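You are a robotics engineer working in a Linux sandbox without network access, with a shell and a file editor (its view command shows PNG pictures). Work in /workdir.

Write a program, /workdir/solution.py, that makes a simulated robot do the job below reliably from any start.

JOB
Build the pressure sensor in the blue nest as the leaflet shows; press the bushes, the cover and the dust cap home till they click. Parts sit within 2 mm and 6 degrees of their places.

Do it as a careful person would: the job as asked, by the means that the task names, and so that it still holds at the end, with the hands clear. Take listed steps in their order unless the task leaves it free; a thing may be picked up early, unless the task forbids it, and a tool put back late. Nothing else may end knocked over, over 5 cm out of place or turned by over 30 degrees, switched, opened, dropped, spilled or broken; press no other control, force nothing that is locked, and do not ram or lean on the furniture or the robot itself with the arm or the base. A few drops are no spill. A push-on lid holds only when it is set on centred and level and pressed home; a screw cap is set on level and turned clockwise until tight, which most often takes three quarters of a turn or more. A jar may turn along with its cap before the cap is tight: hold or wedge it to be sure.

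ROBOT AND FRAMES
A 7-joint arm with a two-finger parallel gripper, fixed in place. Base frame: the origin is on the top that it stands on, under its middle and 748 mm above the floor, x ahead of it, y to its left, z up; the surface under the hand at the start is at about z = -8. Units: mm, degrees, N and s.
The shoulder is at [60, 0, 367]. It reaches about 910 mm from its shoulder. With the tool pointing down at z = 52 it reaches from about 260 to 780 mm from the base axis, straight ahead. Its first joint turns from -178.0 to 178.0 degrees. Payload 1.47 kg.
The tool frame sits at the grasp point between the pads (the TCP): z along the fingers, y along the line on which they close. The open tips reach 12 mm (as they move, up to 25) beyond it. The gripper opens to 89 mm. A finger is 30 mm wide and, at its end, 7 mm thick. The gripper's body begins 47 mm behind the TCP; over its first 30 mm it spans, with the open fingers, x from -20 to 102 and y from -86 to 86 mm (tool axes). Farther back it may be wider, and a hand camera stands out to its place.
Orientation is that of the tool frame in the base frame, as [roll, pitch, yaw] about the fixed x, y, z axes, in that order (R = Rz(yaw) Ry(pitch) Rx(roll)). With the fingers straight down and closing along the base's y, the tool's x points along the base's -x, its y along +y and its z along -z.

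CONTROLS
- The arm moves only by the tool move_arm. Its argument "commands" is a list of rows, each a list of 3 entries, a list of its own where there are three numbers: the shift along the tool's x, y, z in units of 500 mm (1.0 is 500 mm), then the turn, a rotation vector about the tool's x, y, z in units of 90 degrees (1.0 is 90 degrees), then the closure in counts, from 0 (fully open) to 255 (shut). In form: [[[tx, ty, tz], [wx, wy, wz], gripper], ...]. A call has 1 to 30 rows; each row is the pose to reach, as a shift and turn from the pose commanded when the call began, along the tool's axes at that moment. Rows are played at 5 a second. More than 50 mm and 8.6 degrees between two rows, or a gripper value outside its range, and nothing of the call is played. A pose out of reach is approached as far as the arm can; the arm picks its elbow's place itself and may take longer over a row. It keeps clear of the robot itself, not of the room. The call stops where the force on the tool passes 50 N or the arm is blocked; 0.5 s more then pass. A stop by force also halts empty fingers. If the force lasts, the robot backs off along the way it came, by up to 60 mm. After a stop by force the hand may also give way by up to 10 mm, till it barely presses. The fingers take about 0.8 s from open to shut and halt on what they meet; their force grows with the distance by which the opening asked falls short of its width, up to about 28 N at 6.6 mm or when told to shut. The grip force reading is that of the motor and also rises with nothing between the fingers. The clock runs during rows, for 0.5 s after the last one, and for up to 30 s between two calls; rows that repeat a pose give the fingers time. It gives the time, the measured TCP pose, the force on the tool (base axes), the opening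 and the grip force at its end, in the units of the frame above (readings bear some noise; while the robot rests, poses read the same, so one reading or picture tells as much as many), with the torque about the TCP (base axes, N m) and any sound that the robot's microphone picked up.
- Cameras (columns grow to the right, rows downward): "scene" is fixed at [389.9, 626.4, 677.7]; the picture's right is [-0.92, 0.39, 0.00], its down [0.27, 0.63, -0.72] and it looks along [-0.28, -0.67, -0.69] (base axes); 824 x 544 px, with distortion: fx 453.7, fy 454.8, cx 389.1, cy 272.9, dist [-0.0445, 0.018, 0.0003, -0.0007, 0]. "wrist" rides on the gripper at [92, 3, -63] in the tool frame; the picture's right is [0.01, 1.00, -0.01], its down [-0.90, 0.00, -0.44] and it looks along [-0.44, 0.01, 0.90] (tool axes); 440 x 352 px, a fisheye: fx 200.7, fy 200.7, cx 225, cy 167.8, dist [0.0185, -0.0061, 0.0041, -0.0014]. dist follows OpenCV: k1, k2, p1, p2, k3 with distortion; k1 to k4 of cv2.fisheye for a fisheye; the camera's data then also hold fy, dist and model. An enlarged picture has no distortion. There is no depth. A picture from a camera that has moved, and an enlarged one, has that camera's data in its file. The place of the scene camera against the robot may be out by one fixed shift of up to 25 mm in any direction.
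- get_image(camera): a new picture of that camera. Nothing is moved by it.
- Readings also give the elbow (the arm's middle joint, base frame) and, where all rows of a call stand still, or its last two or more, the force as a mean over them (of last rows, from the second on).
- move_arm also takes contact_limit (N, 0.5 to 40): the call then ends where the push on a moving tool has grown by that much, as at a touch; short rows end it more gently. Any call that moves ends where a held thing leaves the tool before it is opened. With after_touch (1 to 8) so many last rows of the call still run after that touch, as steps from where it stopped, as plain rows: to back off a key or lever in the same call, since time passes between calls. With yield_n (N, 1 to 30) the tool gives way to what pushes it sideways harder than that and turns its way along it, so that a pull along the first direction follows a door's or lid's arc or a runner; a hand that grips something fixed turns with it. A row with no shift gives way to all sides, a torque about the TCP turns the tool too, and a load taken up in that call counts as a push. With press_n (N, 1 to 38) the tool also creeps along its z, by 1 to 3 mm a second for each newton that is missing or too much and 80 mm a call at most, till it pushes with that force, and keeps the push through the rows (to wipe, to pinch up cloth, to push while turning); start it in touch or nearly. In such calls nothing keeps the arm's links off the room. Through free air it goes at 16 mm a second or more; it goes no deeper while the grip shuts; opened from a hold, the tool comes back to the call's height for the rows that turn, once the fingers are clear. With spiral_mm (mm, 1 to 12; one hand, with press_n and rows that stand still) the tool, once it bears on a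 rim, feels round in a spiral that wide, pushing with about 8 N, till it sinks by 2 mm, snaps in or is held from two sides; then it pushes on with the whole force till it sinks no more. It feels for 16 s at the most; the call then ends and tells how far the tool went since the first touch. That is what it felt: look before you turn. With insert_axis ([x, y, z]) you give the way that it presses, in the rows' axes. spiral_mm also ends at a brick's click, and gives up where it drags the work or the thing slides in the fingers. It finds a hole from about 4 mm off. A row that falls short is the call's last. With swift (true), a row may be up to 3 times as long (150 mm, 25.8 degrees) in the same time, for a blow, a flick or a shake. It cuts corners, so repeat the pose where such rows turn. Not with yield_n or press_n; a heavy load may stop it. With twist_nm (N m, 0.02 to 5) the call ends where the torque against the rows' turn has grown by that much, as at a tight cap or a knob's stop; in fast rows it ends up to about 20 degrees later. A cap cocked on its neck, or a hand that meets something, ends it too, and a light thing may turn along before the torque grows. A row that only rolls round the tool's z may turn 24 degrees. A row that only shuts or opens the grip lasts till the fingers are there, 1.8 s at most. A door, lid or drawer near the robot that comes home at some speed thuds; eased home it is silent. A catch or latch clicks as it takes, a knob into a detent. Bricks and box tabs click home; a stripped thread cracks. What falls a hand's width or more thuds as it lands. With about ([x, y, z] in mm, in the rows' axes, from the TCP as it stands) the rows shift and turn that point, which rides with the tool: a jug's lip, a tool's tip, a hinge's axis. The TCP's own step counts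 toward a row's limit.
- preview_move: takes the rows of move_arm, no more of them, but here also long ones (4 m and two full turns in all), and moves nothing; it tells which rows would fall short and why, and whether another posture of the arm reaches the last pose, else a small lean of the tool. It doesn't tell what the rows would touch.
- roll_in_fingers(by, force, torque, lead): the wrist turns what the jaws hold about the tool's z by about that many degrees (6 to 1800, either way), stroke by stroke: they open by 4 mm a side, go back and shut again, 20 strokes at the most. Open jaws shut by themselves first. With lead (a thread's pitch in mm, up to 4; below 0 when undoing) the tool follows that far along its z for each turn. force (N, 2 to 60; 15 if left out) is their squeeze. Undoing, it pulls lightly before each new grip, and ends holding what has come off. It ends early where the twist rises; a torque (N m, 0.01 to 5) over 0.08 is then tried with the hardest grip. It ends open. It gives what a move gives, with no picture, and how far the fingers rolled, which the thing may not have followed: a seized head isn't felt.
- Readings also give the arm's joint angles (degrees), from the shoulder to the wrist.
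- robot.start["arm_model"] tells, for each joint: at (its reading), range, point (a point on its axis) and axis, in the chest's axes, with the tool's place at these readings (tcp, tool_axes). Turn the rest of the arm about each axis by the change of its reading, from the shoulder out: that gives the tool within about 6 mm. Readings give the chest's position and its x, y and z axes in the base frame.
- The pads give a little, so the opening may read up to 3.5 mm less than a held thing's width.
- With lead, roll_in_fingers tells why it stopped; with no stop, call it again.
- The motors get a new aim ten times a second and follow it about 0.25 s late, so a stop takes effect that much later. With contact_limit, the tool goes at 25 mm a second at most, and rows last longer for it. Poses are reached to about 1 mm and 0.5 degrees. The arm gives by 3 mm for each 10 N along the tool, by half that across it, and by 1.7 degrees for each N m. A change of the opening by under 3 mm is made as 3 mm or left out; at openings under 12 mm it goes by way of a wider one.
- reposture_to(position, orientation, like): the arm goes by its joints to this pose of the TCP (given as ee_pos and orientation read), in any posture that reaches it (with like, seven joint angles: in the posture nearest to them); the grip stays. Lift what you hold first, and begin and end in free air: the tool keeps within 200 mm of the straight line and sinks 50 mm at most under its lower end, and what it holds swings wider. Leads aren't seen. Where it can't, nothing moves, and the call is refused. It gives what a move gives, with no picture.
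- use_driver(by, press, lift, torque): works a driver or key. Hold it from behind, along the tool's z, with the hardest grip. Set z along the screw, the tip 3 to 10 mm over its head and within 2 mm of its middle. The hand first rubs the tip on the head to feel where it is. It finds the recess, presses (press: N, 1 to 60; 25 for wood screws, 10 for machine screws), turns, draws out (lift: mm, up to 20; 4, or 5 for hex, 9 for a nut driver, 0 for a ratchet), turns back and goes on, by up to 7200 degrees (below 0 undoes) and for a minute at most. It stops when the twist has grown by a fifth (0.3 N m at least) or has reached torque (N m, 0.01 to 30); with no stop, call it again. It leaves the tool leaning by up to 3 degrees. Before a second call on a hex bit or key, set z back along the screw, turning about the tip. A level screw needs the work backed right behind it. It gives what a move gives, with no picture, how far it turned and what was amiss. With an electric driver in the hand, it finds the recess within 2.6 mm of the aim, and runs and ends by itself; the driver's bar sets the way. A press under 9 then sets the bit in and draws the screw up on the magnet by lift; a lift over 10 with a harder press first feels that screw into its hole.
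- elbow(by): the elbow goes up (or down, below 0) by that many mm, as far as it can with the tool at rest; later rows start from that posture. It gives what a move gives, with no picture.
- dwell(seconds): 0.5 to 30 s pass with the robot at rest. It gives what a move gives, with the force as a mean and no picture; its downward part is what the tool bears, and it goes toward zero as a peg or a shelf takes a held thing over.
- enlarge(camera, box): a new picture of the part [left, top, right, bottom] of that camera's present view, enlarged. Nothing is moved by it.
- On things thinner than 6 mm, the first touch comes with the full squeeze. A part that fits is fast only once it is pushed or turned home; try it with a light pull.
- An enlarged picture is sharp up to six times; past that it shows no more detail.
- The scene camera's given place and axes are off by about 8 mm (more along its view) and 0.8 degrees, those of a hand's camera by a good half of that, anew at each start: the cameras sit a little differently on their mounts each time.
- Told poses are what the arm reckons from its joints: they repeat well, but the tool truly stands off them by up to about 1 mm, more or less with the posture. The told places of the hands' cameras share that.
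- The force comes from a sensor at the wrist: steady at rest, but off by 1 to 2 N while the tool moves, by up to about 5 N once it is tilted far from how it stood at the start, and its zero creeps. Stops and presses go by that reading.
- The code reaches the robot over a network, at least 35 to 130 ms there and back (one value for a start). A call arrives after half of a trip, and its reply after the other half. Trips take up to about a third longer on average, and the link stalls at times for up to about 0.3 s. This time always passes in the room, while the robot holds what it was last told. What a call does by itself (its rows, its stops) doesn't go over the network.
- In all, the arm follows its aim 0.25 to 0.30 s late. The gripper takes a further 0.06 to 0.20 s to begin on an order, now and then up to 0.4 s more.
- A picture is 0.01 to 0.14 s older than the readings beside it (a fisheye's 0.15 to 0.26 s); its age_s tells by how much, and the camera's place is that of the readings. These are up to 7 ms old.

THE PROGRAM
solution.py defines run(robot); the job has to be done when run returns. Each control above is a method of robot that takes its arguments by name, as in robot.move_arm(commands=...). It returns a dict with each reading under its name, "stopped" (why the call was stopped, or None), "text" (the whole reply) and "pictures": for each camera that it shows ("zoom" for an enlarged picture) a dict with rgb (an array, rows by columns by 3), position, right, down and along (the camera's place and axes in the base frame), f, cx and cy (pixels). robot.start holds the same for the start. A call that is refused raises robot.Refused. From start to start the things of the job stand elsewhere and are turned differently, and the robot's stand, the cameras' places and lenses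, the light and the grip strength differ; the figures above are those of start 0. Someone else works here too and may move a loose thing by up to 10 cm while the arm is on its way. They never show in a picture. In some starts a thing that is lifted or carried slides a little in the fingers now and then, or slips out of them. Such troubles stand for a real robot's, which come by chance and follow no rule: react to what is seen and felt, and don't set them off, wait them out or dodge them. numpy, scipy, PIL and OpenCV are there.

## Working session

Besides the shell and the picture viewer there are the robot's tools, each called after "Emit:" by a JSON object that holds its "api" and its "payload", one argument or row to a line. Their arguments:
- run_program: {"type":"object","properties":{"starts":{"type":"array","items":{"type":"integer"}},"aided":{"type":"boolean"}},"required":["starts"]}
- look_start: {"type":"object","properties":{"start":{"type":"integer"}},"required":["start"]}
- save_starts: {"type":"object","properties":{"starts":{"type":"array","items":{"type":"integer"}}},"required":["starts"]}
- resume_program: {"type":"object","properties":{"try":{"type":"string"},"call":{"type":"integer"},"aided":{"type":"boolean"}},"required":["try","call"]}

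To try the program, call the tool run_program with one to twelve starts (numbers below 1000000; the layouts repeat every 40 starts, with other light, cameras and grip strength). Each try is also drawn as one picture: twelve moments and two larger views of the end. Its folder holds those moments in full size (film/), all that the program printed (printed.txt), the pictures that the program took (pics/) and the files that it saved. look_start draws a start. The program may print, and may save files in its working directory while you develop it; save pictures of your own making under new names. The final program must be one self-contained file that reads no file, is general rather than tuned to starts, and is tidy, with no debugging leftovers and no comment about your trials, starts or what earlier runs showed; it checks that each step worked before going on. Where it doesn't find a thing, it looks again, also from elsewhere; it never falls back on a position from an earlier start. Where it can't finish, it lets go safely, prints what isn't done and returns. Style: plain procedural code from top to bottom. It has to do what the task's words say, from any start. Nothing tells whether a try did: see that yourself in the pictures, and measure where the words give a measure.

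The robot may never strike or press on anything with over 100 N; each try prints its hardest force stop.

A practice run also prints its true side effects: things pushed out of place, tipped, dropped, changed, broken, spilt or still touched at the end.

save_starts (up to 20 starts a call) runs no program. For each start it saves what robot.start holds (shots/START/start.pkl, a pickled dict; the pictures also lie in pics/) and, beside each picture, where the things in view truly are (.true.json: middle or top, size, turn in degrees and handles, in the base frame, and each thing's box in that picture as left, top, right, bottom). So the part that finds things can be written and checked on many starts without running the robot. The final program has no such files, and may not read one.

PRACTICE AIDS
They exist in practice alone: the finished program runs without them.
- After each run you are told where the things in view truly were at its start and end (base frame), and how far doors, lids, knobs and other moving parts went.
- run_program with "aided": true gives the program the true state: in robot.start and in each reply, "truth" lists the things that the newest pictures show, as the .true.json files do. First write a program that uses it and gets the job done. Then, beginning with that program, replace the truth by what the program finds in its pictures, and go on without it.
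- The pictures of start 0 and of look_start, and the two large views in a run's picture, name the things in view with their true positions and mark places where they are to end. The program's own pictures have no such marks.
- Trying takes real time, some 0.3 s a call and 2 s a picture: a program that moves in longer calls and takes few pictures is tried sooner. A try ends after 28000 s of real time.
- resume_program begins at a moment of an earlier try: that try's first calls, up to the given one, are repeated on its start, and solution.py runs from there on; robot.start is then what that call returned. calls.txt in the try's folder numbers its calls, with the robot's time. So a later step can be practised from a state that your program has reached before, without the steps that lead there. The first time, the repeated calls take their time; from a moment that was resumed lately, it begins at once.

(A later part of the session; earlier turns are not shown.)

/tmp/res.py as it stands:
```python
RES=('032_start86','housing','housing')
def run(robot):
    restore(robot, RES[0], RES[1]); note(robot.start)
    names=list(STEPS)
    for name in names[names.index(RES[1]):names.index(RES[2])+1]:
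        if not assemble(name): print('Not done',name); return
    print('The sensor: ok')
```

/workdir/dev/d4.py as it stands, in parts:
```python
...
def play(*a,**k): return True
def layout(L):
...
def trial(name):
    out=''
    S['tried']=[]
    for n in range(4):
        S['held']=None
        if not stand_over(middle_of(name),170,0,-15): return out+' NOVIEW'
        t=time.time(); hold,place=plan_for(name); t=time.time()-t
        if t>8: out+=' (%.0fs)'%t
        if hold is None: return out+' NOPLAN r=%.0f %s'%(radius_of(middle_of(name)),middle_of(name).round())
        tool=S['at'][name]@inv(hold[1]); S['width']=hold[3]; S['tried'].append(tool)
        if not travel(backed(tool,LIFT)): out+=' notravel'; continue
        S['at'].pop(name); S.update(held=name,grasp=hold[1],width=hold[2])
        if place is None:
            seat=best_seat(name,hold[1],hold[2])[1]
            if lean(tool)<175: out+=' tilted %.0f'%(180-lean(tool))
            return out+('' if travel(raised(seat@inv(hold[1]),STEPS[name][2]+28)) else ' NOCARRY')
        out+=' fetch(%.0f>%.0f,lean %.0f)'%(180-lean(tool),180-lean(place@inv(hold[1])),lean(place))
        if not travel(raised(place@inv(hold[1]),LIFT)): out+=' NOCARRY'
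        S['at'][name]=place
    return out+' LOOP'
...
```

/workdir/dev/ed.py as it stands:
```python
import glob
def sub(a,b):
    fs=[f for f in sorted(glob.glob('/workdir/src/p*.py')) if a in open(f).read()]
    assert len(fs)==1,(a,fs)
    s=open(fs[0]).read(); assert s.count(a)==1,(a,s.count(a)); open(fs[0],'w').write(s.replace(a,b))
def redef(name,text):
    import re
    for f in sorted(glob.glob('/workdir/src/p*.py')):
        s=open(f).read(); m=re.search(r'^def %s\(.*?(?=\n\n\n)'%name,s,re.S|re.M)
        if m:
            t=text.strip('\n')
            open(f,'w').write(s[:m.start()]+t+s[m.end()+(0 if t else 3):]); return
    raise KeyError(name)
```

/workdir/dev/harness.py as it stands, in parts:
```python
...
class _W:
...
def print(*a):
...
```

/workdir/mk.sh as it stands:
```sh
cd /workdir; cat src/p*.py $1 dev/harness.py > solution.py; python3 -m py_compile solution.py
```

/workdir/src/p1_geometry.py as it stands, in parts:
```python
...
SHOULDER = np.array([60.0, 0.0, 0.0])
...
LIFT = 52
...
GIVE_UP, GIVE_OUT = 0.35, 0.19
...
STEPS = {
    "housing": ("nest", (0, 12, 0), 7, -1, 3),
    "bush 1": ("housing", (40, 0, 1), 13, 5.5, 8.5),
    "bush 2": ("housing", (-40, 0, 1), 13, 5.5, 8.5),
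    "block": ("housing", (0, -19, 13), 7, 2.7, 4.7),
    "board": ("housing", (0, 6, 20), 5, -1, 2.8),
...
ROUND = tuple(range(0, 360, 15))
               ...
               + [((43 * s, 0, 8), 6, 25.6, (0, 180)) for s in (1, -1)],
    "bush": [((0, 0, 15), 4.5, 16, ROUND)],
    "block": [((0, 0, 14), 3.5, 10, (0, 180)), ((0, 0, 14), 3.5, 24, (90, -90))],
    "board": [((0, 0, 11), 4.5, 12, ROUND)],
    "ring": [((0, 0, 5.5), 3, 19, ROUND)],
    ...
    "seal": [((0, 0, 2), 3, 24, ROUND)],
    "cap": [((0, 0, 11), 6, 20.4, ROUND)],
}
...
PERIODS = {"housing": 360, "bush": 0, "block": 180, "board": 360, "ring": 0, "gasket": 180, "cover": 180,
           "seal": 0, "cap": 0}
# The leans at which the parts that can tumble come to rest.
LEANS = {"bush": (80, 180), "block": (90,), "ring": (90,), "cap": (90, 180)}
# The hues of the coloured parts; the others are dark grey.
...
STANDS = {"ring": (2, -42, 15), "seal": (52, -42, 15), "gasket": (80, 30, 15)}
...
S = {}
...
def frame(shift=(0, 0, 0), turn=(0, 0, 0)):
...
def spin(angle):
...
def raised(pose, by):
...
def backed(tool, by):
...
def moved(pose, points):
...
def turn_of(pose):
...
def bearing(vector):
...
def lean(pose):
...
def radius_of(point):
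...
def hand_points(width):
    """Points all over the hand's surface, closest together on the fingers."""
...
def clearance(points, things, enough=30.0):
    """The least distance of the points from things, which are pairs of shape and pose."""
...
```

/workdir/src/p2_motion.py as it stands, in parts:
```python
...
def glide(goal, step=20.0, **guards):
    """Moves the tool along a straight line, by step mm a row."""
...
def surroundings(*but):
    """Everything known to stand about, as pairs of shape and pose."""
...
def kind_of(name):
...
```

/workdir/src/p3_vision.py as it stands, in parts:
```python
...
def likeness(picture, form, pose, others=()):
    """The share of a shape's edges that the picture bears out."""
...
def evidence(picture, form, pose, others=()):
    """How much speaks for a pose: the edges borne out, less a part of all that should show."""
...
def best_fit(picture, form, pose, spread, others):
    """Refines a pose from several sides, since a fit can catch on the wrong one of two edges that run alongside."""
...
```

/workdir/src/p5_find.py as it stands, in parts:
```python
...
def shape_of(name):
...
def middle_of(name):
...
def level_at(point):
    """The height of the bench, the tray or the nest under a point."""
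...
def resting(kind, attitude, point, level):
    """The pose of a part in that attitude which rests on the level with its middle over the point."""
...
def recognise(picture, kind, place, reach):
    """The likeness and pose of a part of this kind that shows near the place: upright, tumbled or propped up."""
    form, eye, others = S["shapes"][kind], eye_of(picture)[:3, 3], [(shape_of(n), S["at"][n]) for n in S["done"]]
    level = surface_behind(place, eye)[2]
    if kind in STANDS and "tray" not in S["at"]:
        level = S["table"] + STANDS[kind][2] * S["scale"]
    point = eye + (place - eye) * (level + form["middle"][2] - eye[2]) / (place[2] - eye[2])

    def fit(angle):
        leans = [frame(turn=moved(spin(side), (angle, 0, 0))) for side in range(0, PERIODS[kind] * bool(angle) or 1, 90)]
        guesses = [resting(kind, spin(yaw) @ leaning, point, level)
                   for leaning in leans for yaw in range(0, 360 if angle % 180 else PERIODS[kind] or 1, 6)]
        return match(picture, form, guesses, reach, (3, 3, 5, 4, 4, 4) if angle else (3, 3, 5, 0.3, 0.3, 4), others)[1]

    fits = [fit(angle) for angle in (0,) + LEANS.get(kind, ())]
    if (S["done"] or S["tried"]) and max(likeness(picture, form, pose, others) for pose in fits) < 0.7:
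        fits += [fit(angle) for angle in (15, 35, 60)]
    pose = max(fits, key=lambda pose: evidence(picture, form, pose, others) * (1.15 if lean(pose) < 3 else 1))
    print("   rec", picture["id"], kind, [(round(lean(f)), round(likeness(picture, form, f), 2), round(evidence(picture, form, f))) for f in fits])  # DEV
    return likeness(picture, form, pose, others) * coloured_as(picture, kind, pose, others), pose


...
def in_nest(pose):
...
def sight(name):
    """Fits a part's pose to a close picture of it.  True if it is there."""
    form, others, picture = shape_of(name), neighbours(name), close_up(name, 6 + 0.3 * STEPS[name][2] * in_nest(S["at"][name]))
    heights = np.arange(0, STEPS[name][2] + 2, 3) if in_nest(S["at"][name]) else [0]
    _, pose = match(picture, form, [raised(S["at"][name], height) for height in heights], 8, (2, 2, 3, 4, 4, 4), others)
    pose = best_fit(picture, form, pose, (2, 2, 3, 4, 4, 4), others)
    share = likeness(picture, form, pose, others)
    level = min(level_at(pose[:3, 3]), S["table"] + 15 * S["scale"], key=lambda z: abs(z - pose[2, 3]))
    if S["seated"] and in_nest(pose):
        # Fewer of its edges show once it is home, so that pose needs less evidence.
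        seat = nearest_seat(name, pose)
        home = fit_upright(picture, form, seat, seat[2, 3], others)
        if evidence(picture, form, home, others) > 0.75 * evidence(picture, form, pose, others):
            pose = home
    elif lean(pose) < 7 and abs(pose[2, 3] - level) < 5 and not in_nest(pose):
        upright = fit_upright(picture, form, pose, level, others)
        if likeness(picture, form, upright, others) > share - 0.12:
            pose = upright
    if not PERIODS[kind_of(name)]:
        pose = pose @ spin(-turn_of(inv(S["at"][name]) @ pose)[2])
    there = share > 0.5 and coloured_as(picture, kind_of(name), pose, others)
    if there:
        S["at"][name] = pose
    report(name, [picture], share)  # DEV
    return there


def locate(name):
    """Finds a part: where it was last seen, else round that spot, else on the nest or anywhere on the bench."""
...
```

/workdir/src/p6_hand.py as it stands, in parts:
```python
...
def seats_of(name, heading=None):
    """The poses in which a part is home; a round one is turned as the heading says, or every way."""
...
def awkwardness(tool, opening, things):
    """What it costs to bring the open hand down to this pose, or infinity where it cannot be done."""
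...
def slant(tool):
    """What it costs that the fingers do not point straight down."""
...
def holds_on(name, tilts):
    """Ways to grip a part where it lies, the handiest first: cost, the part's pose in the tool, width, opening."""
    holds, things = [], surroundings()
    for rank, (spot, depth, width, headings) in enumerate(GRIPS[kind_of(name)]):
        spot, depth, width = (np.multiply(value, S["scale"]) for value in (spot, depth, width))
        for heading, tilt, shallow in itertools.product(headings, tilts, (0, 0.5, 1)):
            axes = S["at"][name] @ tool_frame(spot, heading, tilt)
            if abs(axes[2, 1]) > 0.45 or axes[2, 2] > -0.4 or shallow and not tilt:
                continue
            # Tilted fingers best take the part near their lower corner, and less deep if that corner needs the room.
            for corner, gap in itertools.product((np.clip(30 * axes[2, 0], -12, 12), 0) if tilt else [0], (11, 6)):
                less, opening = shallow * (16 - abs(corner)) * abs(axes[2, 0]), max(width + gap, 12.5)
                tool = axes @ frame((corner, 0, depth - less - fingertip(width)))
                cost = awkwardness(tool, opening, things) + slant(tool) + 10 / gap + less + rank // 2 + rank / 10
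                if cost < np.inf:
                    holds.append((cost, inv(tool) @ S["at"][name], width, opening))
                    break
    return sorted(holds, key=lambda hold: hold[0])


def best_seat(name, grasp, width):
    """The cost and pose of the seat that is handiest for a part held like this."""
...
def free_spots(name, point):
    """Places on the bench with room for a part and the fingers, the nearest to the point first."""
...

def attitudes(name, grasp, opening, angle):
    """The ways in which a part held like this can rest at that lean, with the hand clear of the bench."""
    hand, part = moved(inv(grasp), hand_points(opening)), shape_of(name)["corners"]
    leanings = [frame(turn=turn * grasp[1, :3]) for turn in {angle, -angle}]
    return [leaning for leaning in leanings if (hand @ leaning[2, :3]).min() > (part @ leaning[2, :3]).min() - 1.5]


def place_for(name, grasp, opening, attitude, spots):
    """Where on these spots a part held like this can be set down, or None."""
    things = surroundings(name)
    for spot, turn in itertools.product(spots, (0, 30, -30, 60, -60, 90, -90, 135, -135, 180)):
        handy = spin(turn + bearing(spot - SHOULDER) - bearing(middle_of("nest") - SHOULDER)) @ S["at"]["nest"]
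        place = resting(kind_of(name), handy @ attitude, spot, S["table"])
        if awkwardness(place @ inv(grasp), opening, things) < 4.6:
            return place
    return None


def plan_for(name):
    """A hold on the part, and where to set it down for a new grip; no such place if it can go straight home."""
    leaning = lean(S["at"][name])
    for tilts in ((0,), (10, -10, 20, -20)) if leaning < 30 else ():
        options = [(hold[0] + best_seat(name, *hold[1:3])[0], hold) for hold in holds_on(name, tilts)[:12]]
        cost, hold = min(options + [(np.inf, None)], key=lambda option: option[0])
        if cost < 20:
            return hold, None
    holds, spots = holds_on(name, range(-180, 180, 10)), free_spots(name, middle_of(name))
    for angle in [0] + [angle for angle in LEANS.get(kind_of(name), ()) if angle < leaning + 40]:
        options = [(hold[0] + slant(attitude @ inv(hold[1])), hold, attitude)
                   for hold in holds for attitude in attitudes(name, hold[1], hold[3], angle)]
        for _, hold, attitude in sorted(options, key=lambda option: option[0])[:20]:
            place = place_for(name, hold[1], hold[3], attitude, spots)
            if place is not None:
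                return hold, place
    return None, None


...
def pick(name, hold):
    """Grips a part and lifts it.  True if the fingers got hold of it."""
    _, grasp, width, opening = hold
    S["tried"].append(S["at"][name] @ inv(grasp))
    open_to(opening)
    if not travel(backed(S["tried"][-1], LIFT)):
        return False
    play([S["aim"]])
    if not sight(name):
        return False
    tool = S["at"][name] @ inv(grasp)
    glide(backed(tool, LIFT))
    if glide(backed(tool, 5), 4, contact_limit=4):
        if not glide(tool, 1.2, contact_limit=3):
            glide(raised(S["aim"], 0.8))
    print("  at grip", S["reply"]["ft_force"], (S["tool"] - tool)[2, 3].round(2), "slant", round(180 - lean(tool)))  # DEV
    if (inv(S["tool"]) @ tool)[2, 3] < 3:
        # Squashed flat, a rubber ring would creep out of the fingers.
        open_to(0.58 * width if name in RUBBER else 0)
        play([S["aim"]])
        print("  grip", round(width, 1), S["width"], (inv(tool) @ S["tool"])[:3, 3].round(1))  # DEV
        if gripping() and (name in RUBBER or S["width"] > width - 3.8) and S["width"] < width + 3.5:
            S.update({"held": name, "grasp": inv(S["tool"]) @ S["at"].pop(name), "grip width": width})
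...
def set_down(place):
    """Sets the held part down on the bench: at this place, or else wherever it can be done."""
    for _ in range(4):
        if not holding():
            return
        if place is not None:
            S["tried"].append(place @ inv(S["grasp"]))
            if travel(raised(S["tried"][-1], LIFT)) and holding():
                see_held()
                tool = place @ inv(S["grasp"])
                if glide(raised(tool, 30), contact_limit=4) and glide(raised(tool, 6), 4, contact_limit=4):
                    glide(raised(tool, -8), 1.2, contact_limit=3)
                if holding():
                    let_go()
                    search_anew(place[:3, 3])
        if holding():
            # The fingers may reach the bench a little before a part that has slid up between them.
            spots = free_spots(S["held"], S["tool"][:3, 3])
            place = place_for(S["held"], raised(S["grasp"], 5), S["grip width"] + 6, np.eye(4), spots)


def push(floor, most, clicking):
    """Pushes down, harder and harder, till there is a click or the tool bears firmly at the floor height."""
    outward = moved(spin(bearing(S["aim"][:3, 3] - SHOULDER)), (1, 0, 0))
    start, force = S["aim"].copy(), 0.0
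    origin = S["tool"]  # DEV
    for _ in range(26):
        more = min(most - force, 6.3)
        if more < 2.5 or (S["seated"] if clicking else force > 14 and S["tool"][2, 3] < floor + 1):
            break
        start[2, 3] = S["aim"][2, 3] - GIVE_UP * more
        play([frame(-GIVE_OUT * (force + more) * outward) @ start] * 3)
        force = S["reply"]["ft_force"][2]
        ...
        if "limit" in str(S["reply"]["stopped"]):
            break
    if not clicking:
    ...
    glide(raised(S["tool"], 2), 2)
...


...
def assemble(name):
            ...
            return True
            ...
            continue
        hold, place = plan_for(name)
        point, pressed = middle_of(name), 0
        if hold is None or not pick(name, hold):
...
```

```bash
cd /workdir && cp -r src /tmp/src_042 && cat dev/d4.py dev/res.py && python3 - <<'EOF'
exec(open('dev/ed.py').read())
sub('"block": (90,), "ring"','"block": (90, 180), "ring"')
sub('"bush": [((0, 0, 15), 4.5, 16, ROUND)],','"bush": [((0, 0, 15), 4.5, 16, ROUND), ((0, 0, 3), 4.5, 11.9, ROUND)],')
sub('''"block": [((0, 0, 14), 3.5, 10, (0, 180)), ((0, 0, 14), 3.5, 24, (90, -90))],''',
'''"block": [((0, 0, z), 3.5, *across) for z in (14, 3) for across in ((10, (0, 180)), (24, (90, -90)))],''')
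sub('''"board": [((0, 0, 11), 4.5, 12, ROUND)],''','''"board": [((0, 0, 11), 4.5, 12, ROUND)] + [((0, 13 * s, 1), 3.5, 35, (90, -90)) for s in (1, -1)]
             + [((13 * s, 0, 1), 3.5, 36, (0, 180)) for s in (1, -1)],''')
sub('"cap": [((0, 0, 11), 6, 20.4, ROUND)],','"cap": [((0, 0, z), 6, 20.4, ROUND) for z in (11, 4)],')
sub('''                cost = awkwardness(tool, opening, things) + slant(tool) + 10 / gap + less + rank // 2 + rank / 10
''','''                if clearance(moved(tool, hand_points(width + 2)), [(shape_of(name), S["at"][name])], 1) < 0:
                    continue
                cost = awkwardness(tool, opening, things) + slant(tool) + 10 / gap + less + rank // 2 + rank / 10
''')
redef('attitudes','''
def fall(name, grasp, attitude):
    """How far over the bench a part held like this, in that attitude, still is when the hand reaches the bench."""
    hand, part = moved(attitude @ inv(grasp), hand_points(20)), moved(attitude, shape_of(name)["corners"])
    return max(part[:, 2].min() - hand[:, 2].min(), 0)


def attitudes(name, grasp, angle):
    """The attitudes of that lean in which a part held like this can be set down gently."""
    leanings = [frame(turn=turn * grasp[1, :3]) for turn in {angle, -angle}]
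    return [leaning for leaning in leanings if fall(name, grasp, leaning) < 7]
''')
redef('place_for','''
def places_for(name, grasp, opening, attitude, spots):
    """Yields the poses on these spots in which a part held like this can be let go."""
    things, level = surroundings(name), S["table"] + fall(name, grasp, attitude)
    for spot, turn in itertools.product(spots, (0, 30, -30, 60, -60, 90, -90, 135, -135, 180)):
        handy = spin(turn + bearing(spot - SHOULDER) - bearing(middle_of("nest") - SHOULDER)) @ S["at"]["nest"]
        place = resting(kind_of(name), handy @ attitude, spot, level)
        if awkwardness(place @ inv(grasp), opening, things) < 4.6:
            yield place


def ways_down(name, angles):
    """Yields ways to set a part down on the bench at one of these leans, the handiest first: a hold and a place."""
    holds, spots = holds_on(name, range(-180, 180, 10)), free_spots(name, middle_of(name))
    for angle in angles:
        options = [(hold[0] + slant(attitude @ inv(hold[1])) + fall(name, hold[1], attitude), hold, attitude)
                   for hold in holds for attitude in attitudes(name, hold[1], angle)]
        for _, hold, attitude in sorted(options, key=lambda option: option[0])[:20]:
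            for place in places_for(name, hold[1], hold[3], attitude, spots):
                yield hold, place


def leans_of(name):
    return (0,) + LEANS.get(kind_of(name), (90,))


def way_on(name):
    """A hold that takes a part straight home, with no place; else a hold and a place that right it; else None."""
    leaning = lean(S["at"][name])
    for tilts in ((0,), (10, -10, 20, -20)) if leaning < 30 else ():
        options = [(hold[0] + best_seat(name, *hold[1:3])[0], hold) for hold in holds_on(name, tilts)[:16]]
        cost, hold = min(options + [(np.inf, None)], key=lambda option: option[0])
        if cost < 20:
            return hold, None
    angles = [angle for angle in leans_of(name) if angle < leaning - 25]
    return next(ways_down(name, angles), None) if angles else None
''')
redef('plan_for','''
def plan_for(name):
    """The way on for a part, or else a hold and a place from which there is one; None if it cannot be gripped."""
    pose, plan = S["at"][name], way_on(name)
    if plan:
        return plan
    plans = list(itertools.islice(ways_down(name, [angle for angle in leans_of(name) if angle < lean(pose) + 40]), 40))
    for plan in plans + plans[:1]:
        S["at"][name] = plan[1]
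        if way_on(name):
            break
    S["at"][name] = pose
    return plan
''')
sub('''            # The fingers may reach the bench a little before a part that has slid up between them.
            spots = free_spots(S["held"], S["tool"][:3, 3])
            place = place_for(S["held"], raised(S["grasp"], 5), S["grip width"] + 6, np.eye(4), spots)
''','''            name, grasp, spots = S["held"], S["grasp"], free_spots(S["held"], S["tool"][:3, 3])
            place = next((place for angle in leans_of(name) for attitude in attitudes(name, grasp, angle)
                          for place in places_for(name, grasp, S["grip width"] + 6, attitude, spots)), None)
''')
sub('''        hold, place = plan_for(name)
''','''        hold, place = plan_for(name) or (None, None)
''')
sub('''    tool = S["at"][name] @ inv(grasp)
    glide(backed(tool, LIFT))
''','''    tool = S["at"][name] @ inv(grasp)
    if norm(turn_of(inv(S["aim"]) @ tool)) > 15:
        return False
    glide(backed(tool, LIFT))
''')
sub('''    pose = best_fit(picture, form, pose, (2, 2, 3, 4, 4, 4), others)
''','''    pose = best_fit(picture, form, pose, (2, 2, 3, 4, 4, 4), others)
    if kind_of(name) in LEANS and likeness(picture, form, pose, others) < 0.8:
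        tumbled = recognise(picture, kind_of(name), middle_of(name), 8)[1]
        if evidence(picture, form, tumbled, others) > 1.1 * evidence(picture, form, pose, others):
            pose = tumbled
''')
sub('''range(0, PERIODS[kind] * bool(angle) or 1, 90)]''','''range(0, PERIODS[kind] * bool(angle % 180) or 1, 90)]''')
sub('''        fits += [fit(angle) for angle in (15, 35, 60)]''','''        fits += [fit(angle) for angle in (15, 35, 60) + (90, 130, 180) * (kind not in STANDS)]''')
sub('''    for _ in range(26):
        more = min(most - force, 6.3)
        if more < 2.5 or (''','''    for _ in range(50):
        if force > most - 2.5 or (''')
sub('''        start[2, 3] = S["aim"][2, 3] - GIVE_UP * more
        play([frame(-GIVE_OUT * (force + more) * outward) @ start] * 3)''','''        start[2, 3] = S["aim"][2, 3] - GIVE_UP * 3
        play([frame(-GIVE_OUT * (force + 3) * outward) @ start] * 3)''')
EOF
```

```text
# offline planner check: d4.py from to [shift]
exec(open('/workdir/dev/off.py').read())
P=load('/workdir/runs/029_start89'); base=dict(S)
T=pickle.load(open('/workdir/dev/truth40.pkl','rb')); N=pickle.load(open('/workdir/dev/nest40.pkl','rb'))
def swing(goal,joints):
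    S['aim']=goal.copy(); S['tool']=goal.copy(); S['reply']=dict(S['reply'],stopped=None); S['reply']['joint angles']=list(joints); return True
def play(*a,**k): return True
def layout(L):
    S.update(base); ts=T[L]; h=[t for t in ts if t['name']=='open housing'][0]
    k=h['size'][0]/106; S.update(scale=k,shapes=draw_shapes(k),table=h['foot_top_z'][0],held=None,done=[],width=30)
    at={'robot':np.eye(4),'nest':frame((N[L][0],N[L][1],S['table']+12*k),(0,0,N[L][2]))}; at['leaflet']=at['nest']@frame((0,380,-12)); S['at']=at
    for t in ts:
        n=NM.get(t['name']) or {'leaflet':'leaflet','kitting board':'tray'}[t['name']]
        if n=='bush': n='bush 2' if 'bush 1' in at else 'bush 1'
        at[n]=true_pose(t); at[n][2,3]=S['table']+k*min((0,8,15),key=lambda z:abs(S['table']+z*k-at[n][2,3]))
    if 'tray' not in at and 'ring' in at and 'gasket' in at:
        turn=spin(bearing(middle_of('gasket')-middle_of('ring'))-bearing(np.subtract(STANDS['gasket'],STANDS['ring'])))
        x,y,_=middle_of('ring')-moved(turn,STANDS['ring'])*k; at['tray']=frame((x,y,S['table']))@turn
def trial(name):
    out=''
    S['tried']=[]
    for n in range(4):
        S['held']=None
        if not stand_over(middle_of(name),170,0,-15): return out+' NOVIEW'
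        t=time.time(); hold,place=plan_for(name); t=time.time()-t
        if t>8: out+=' (%.0fs)'%t
        if hold is None: return out+' NOPLAN r=%.0f %s'%(radius_of(middle_of(name)),middle_of(name).round())
        tool=S['at'][name]@inv(hold[1]); S['width']=hold[3]; S['tried'].append(tool)
        if not travel(backed(tool,LIFT)): out+=' notravel'; continue
        S['at'].pop(name); S.update(held=name,grasp=hold[1],width=hold[2])
        if place is None:
            seat=best_seat(name,hold[1],hold[2])[1]
            if lean(tool)<175: out+=' tilted %.0f'%(180-lean(tool))
            return out+('' if travel(raised(seat@inv(hold[1]),STEPS[name][2]+28)) else ' NOCARRY')
        out+=' fetch(%.0f>%.0f,lean %.0f)'%(180-lean(tool),180-lean(place@inv(hold[1])),lean(place))
        if not travel(raised(place@inv(hold[1]),LIFT)): out+=' NOCARRY'
        S['at'][name]=place
    return out+' LOOP'
if __name__=='__main__':
  for L in range(int(sys.argv[1]),int(sys.argv[2])):
    layout(L); line=''
    for name in STEPS:
        if name in S['at']:
            o=trial(name)
            if o: line+=' | '+name+o
        S['held']=None; S['at'][name]=seats_of(name)[0]
    print(L,line,flush=True)
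def run(robot):
    restore(robot, RES[0], RES[1]); note(robot.start)
    names=list(STEPS)
    for name in names[names.index(RES[1]):names.index(RES[2])+1]:
        if not assemble(name): print('Not done',name); return
    print('The sensor: ok')
```

```bash
cd /workdir && sed -i 's/hold,place=plan_for(name);/hold,place=plan_for(name) or (None,None);/; s/for n in range(4):/for n in range(7):/' dev/d4.py && sed -i "s/out+=' fetch(%.0f>%.0f,lean %.0f)'%(180-lean(tool),180-lean(place@inv(hold\[1\])),lean(place))/out+=' (w%.0f %.0f>%.0f c%.0f f%.0f L%.0f)'%(hold[2]\/S['scale'],180-lean(tool),180-lean(place@inv(hold[1])),hold[0]-slant(tool),fall(name,hold[1],place),lean(place))/" dev/d4.py && cat > dev/d9.py <<'EOF'
# offline planner on tumbled parts: d9.py from to
__name__='x'
exec(open('/workdir/dev/d4.py').read())
CASES=[('bush 1',80,0),('bush 2',180,0),('block',90,0),('block',90,90),('block',180,0),('ring',90,0),('cap',90,0),('cap',180,0),('cover',90,0),('cover',123,90),('board',133,0),('housing',180,0)]
for L in range(int(sys.argv[1]),int(sys.argv[2])):
    rng=np.random.default_rng(L)
    for name,ang,side in CASES:
        if len(sys.argv)>3 and kind_of(name) not in sys.argv[3]: continue
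        layout(L)
        if name not in S['at']: continue
        for n in STEPS:
            if n==name: break
            S['at'][n]=seats_of(n)[0]
        a,b=middle_of(name),middle_of('nest')
        while 1:
            pt=(a if rng.random()<.5 else b)+np.r_[rng.normal(0,50,2),0]
            M=resting(kind_of(name),spin(rng.uniform(0,360))@frame(turn=moved(spin(side),(ang,0,0))),pt,level_at(pt))
            if clearance(moved(raised(M,1.5),shape_of(name)['corners']),surroundings(name))>1 and not in_nest(M): break
        S['at'][name]=M
        print(L,name,ang,side,'r%.0f z%.0f'%(radius_of(pt),level_at(pt)-S['table']),trial(name),flush=True)
EOF
(timeout 550 python3 dev/d9.py 0 2 > /tmp/a.txt 2>&1 &) ; timeout 550 python3 dev/d9.py 2 4 > /tmp/b.txt 2>&1; sleep 20; cat /tmp/a.txt /tmp/b.txt
```

```text
0 bush 1 80 0 r253 z13  (w16 51>30 c7 f0 L0)
0 bush 2 180 0 r268 z0  (14s) (w12 40>60 c13 f4 L80) (w16 50>30 c3 f2 L0)
0 block 90 0 r409 z0  (w24 0>0 c2 f0 L90) (w24 60>30 c3 f2 L0)
0 block 90 90 r382 z0  (w10 0>0 c3 f0 L90) (w10 60>30 c5 f2 L0)
0 block 180 0 r383 z0  (w10 60>30 c5 f4 L90) (w10 0>0 c2 f0 L90) (w10 60>30 c5 f2 L0)
0 ring 90 0 r305 z13  (18s) (w19 10>10 c3 f0 L90) (w19 52>40 c15 f2 L0)
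0 cap 90 0 r602 z0  (8s) (w20 0>0 c3 f0 L90) (w20 60>30 c4 f6 L0)
0 cap 180 0 r571 z0  (11s) (w20 60>30 c12 f0 L90) (w20 60>30 c5 f6 L0)
0 cover 90 0 r400 z0  (w50 0>0 c3 f0 L90) (w15 52>40 c9 f0 L0)
0 cover 123 90 r474 z0  NOPLAN r=474 [ 31. 473.  12.]
0 board 133 0 r375 z13  (w35 23>20 c2 f0 L90) (w12 61>30 c10 f0 L0)
0 housing 180 0 r246 z0  NOPLAN r=246 [ 53. 246.   5.]
1 bush 1 80 0 r561 z0  (w16 51>30 c6 f1 L0)
1 bush 2 180 0 r412 z0  (9s) (w12 60>40 c18 f1 L80) (w16 40>40 c2 f6 L0)
1 block 90 0 r409 z0  (w24 60>30 c5 f2 L0)
1 block 90 90 r366 z13  (11s) (w10 0>0 c2 f0 L90) (w10 60>30 c4 f2 L0)
1 block 180 0 r484 z0  (w10 20>70 c14 f2 L90) (w10 60>30 c4 f2 L0)
1 ring 90 0 r659 z9  (44s) (w19 15>0 c3 f0 L90) (w19 40>50 c15 f2 L0)
1 cap 90 0 r642 z0  (w20 60>30 c5 f6 L0)
1 cap 180 0 r692 z9  (14s) (w20 60>30 c5 f6 L90) (w20 61>30 c6 f6 L0)
1 cover 90 0 r221 z0  (w50 0>0 c2 f0 L90) (w15 50>40 c11 f0 L0)
1 cover 123 90 r273 z0  (w64 13>20 c5 f0 L90) (w15 52>40 c11 f0 L0)
1 board 133 0 r608 z0  (w35 23>20 c3 f0 L90) (w12 42>50 c16 f0 L0)
1 housing 180 0 r250 z0  (w26 40>50 c4 f0 L90) (w56 60>30 c13 f0 L0)
2 bush 1 80 0 r269 z0  (w16 10>70 c3 f6 L0)
2 bush 2 180 0 r567 z0  (223s) (w12 0>0 c2 f0 L180) (w12 40>60 c16 f5 L80) (w16 50>30 c3 f3 L0)
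2 block 90 0 r470 z0  (w24 60>30 c4 f3 L0)
2 block 90 90 r495 z0  (w10 60>30 c3 f3 L0)
2 block 180 0 r581 z0  (w10 50>40 c15 f0 L90) (w10 0>0 c3 f0 L90) (w10 60>30 c4 f3 L0)
2 ring 90 0 r497 z8  (35s) (w19 0>0 c2 f0 L90) (w19 33>60 c13 f6 L0)
2 cap 90 0 r327 z12  (13s) (w20 25>20 c7 f0 L90) (w20 60>30 c6 f7 L0)
2 cap 180 0 r440 z8  (14s) (w20 40>50 c9 f2 L90) (12s) (w20 0>0 c3 f0 L90) (w20 33>60 c10 f2 L0)
2 cover 90 0 r377 z12  (w15 52>40 c9 f0 L0)
2 cover 123 90 r360 z0  (w64 13>20 c4 f0 L90) (w15 52>40 c9 f0 L0)
2 board 133 0 r238 z0  (w35 23>20 c3 f0 L90) (w12 60>30 c12 f0 L0)
2 housing 180 0 r202 z0  (w26 30>60 c5 f0 L90) (w56 60>30 c12 f0 L0)
3 bush 1 80 0 r437 z0  (w16 60>20 c3 f0 L0)
```

```bash
cd /workdir && cat > dev/tumble.py <<'EOF'


_asm=assemble
def assemble(name):
    rng=np.random.default_rng(int(S['scale']*1e5)+len(S['done']))
    chain={'bush 1':[80],'bush 2':[80,180],'block':[[90],[90,180]][rng.integers(2)],'ring':[90],'cap':[[90],[90,180]][rng.integers(2)],'cover':[90],'board':[100]}.get(name,[])
    for angle in chain:
        S.update(tried=[],seated=False)
        for _ in range(4):
            if not locate(name): return False
            if lean(S['at'][name])>angle-20: break
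            import itertools as it
            ways=list(it.islice(ways_down(name,[angle]),8)) or list(it.islice(ways_down(name,[round(lean(S['at'][name]),-1)]),10))
            if not ways: break
            hold,place=ways[rng.integers(len(ways))]
            if pick(name,hold): set_down(place)
    if chain: print('The TUMBLED',name,round(lean(S['at'][name])) if name in S['at'] else None,'call',_W.n,S['reply']['t'])
    return _asm(name)
EOF
sh mk.sh dev/tumble.py
```

```text
(no output)
```

Emit:
{"api": "run_program", "payload": {
  "starts": [102,111],
  "aided": true
}}

```text
start 102: the program ran to its end; ended at 3884 s after 1934 calls; force stops 2, the hardest at 52 N; side effects: none; picture: runs/043_start102/film.png
truly, at the start (base frame, mm): open housing middle [350.0, 91.0, 4.0], turned 126.0 degrees; contact block middle [441.0, -108.0, 0.0], turned -5.0 degrees; circuit board middle [118.0, -336.0, -1.0], turned -81.0 degrees; gel ring middle [299.0, -383.0, 10.0], turned -105.0 degrees; cover gasket middle [349.0, -481.0, 8.0], turned 72.0 degrees; stem seal middle [287.0, -431.0, 8.0], turned -100.0 degrees; stem cover middle [437.0, 290.0, 14.0], turned -3.0 degrees; flanged bush middle [381.0, -131.0, 0.0], turned 21.0 degrees; flanged bush middle [292.0, -597.0, 0.0], turned -11.0 degrees; dust cap middle [351.0, -432.0, 7.0], turned -122.0 degrees; leaflet middle [601.0, -196.0, 124.0], turned -85.0 degrees; kitting board middle [341.0, -391.0, 0.0], turned -105.0 degrees
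truly, at the end (base frame, mm): open housing middle [259.0, -103.0, 16.0], turned -88.0 degrees; contact block middle [252.0, -103.0, 26.0], turned -88.0 degrees; circuit board middle [278.0, -102.0, 31.0], turned -88.0 degrees; gel ring middle [88.0, -379.0, 0.0], turned 34.0 degrees; cover gasket middle [350.0, -482.0, 8.0], turned 71.0 degrees; stem seal middle [287.0, -432.0, 8.0], turned -100.0 degrees; stem cover middle [437.0, 290.0, 14.0], turned -3.0 degrees; flanged bush middle [273.0, -142.0, 13.0], turned -65.0 degrees; flanged bush middle [270.0, -62.0, 13.0], turned 180.0 degrees; dust cap middle [351.0, -432.0, 7.0], turned -121.0 degrees; leaflet middle [601.0, -196.0, 124.0], turned -85.0 degrees; kitting board middle [341.0, -392.0, 0.0], turned -104.0 degrees
The TUMBLED bush 1 82 call 128 206.3
The TUMBLED bush 2 82 call 322 554.2
LOST block 0.0 [440. -91.  42.]
The TUMBLED block 180 call 517 880.0
LOST board 0.0 [ 118. -334.    1.]
The TUMBLED board 135 call 678 1162.4
LOST board 0.0 [ 206. -335.   55.]
LOST board 0.0 [ 141. -340.   14.]
LOST board 0.0 [ 183. -380.   28.]
The TUMBLED ring 90 call 1277 2297.2
Not done: the ring could not be fitted, nor what follows it.
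real 4224 cpu 1795

start 111: the program ran to its end; ended at 2539 s after 1209 calls; force stops 0; side effects: none; picture: runs/043_start111/film.png
truly, at the start (base frame, mm): open housing middle [133.0, 322.0, 4.0], turned -90.0 degrees; contact block middle [539.0, 418.0, 1.0], turned 154.0 degrees; circuit board middle [236.0, 360.0, -1.0], turned 12.0 degrees; gel ring middle [566.0, 245.0, 11.0], turned -5.0 degrees; cover gasket middle [659.0, 318.0, 9.0], turned -6.0 degrees; stem seal middle [620.0, 242.0, 9.0], turned -35.0 degrees; stem cover middle [23.0, 349.0, 16.0], turned -11.0 degrees; flanged bush middle [513.0, 300.0, 9.0], turned -86.0 degrees; flanged bush middle [765.0, 214.0, 0.0], turned 55.0 degrees; dust cap middle [468.0, 77.0, -1.0], turned -38.0 degrees; leaflet middle [357.0, 579.0, 124.0], turned 7.0 degrees
truly, at the end (base frame, mm): open housing middle [318.0, 252.0, 17.0], turned 5.0 degrees; contact block middle [319.0, 245.0, 28.0], turned -175.0 degrees; circuit board middle [317.0, 272.0, 33.0], turned 5.0 degrees; gel ring middle [576.0, 63.0, 1.0], turned 73.0 degrees; cover gasket middle [659.0, 319.0, 9.0], turned -6.0 degrees; stem seal middle [620.0, 243.0, 9.0], turned -35.0 degrees; stem cover middle [23.0, 349.0, 16.0], turned -11.0 degrees; flanged bush middle [274.0, 262.0, 14.0], turned -177.0 degrees; flanged bush middle [360.0, 270.0, 14.0], turned -66.0 degrees; dust cap middle [468.0, 77.0, -1.0], turned -38.0 degrees; kitting board middle [567.0, 292.0, 1.0], turned -5.0 degrees
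The TUMBLED bush 1 81 call 116 185.3
The TUMBLED bush 2 82 call 285 486.4
The TUMBLED block 90 call 496 891.4
The TUMBLED board 134 call 586 1037.4
The TUMBLED ring 90 call 675 1188.7
LOST ring 11.9 [534. 149.   8.]
Not done: the ring could not be fitted, nor what follows it.
real 2899 cpu 1325
```

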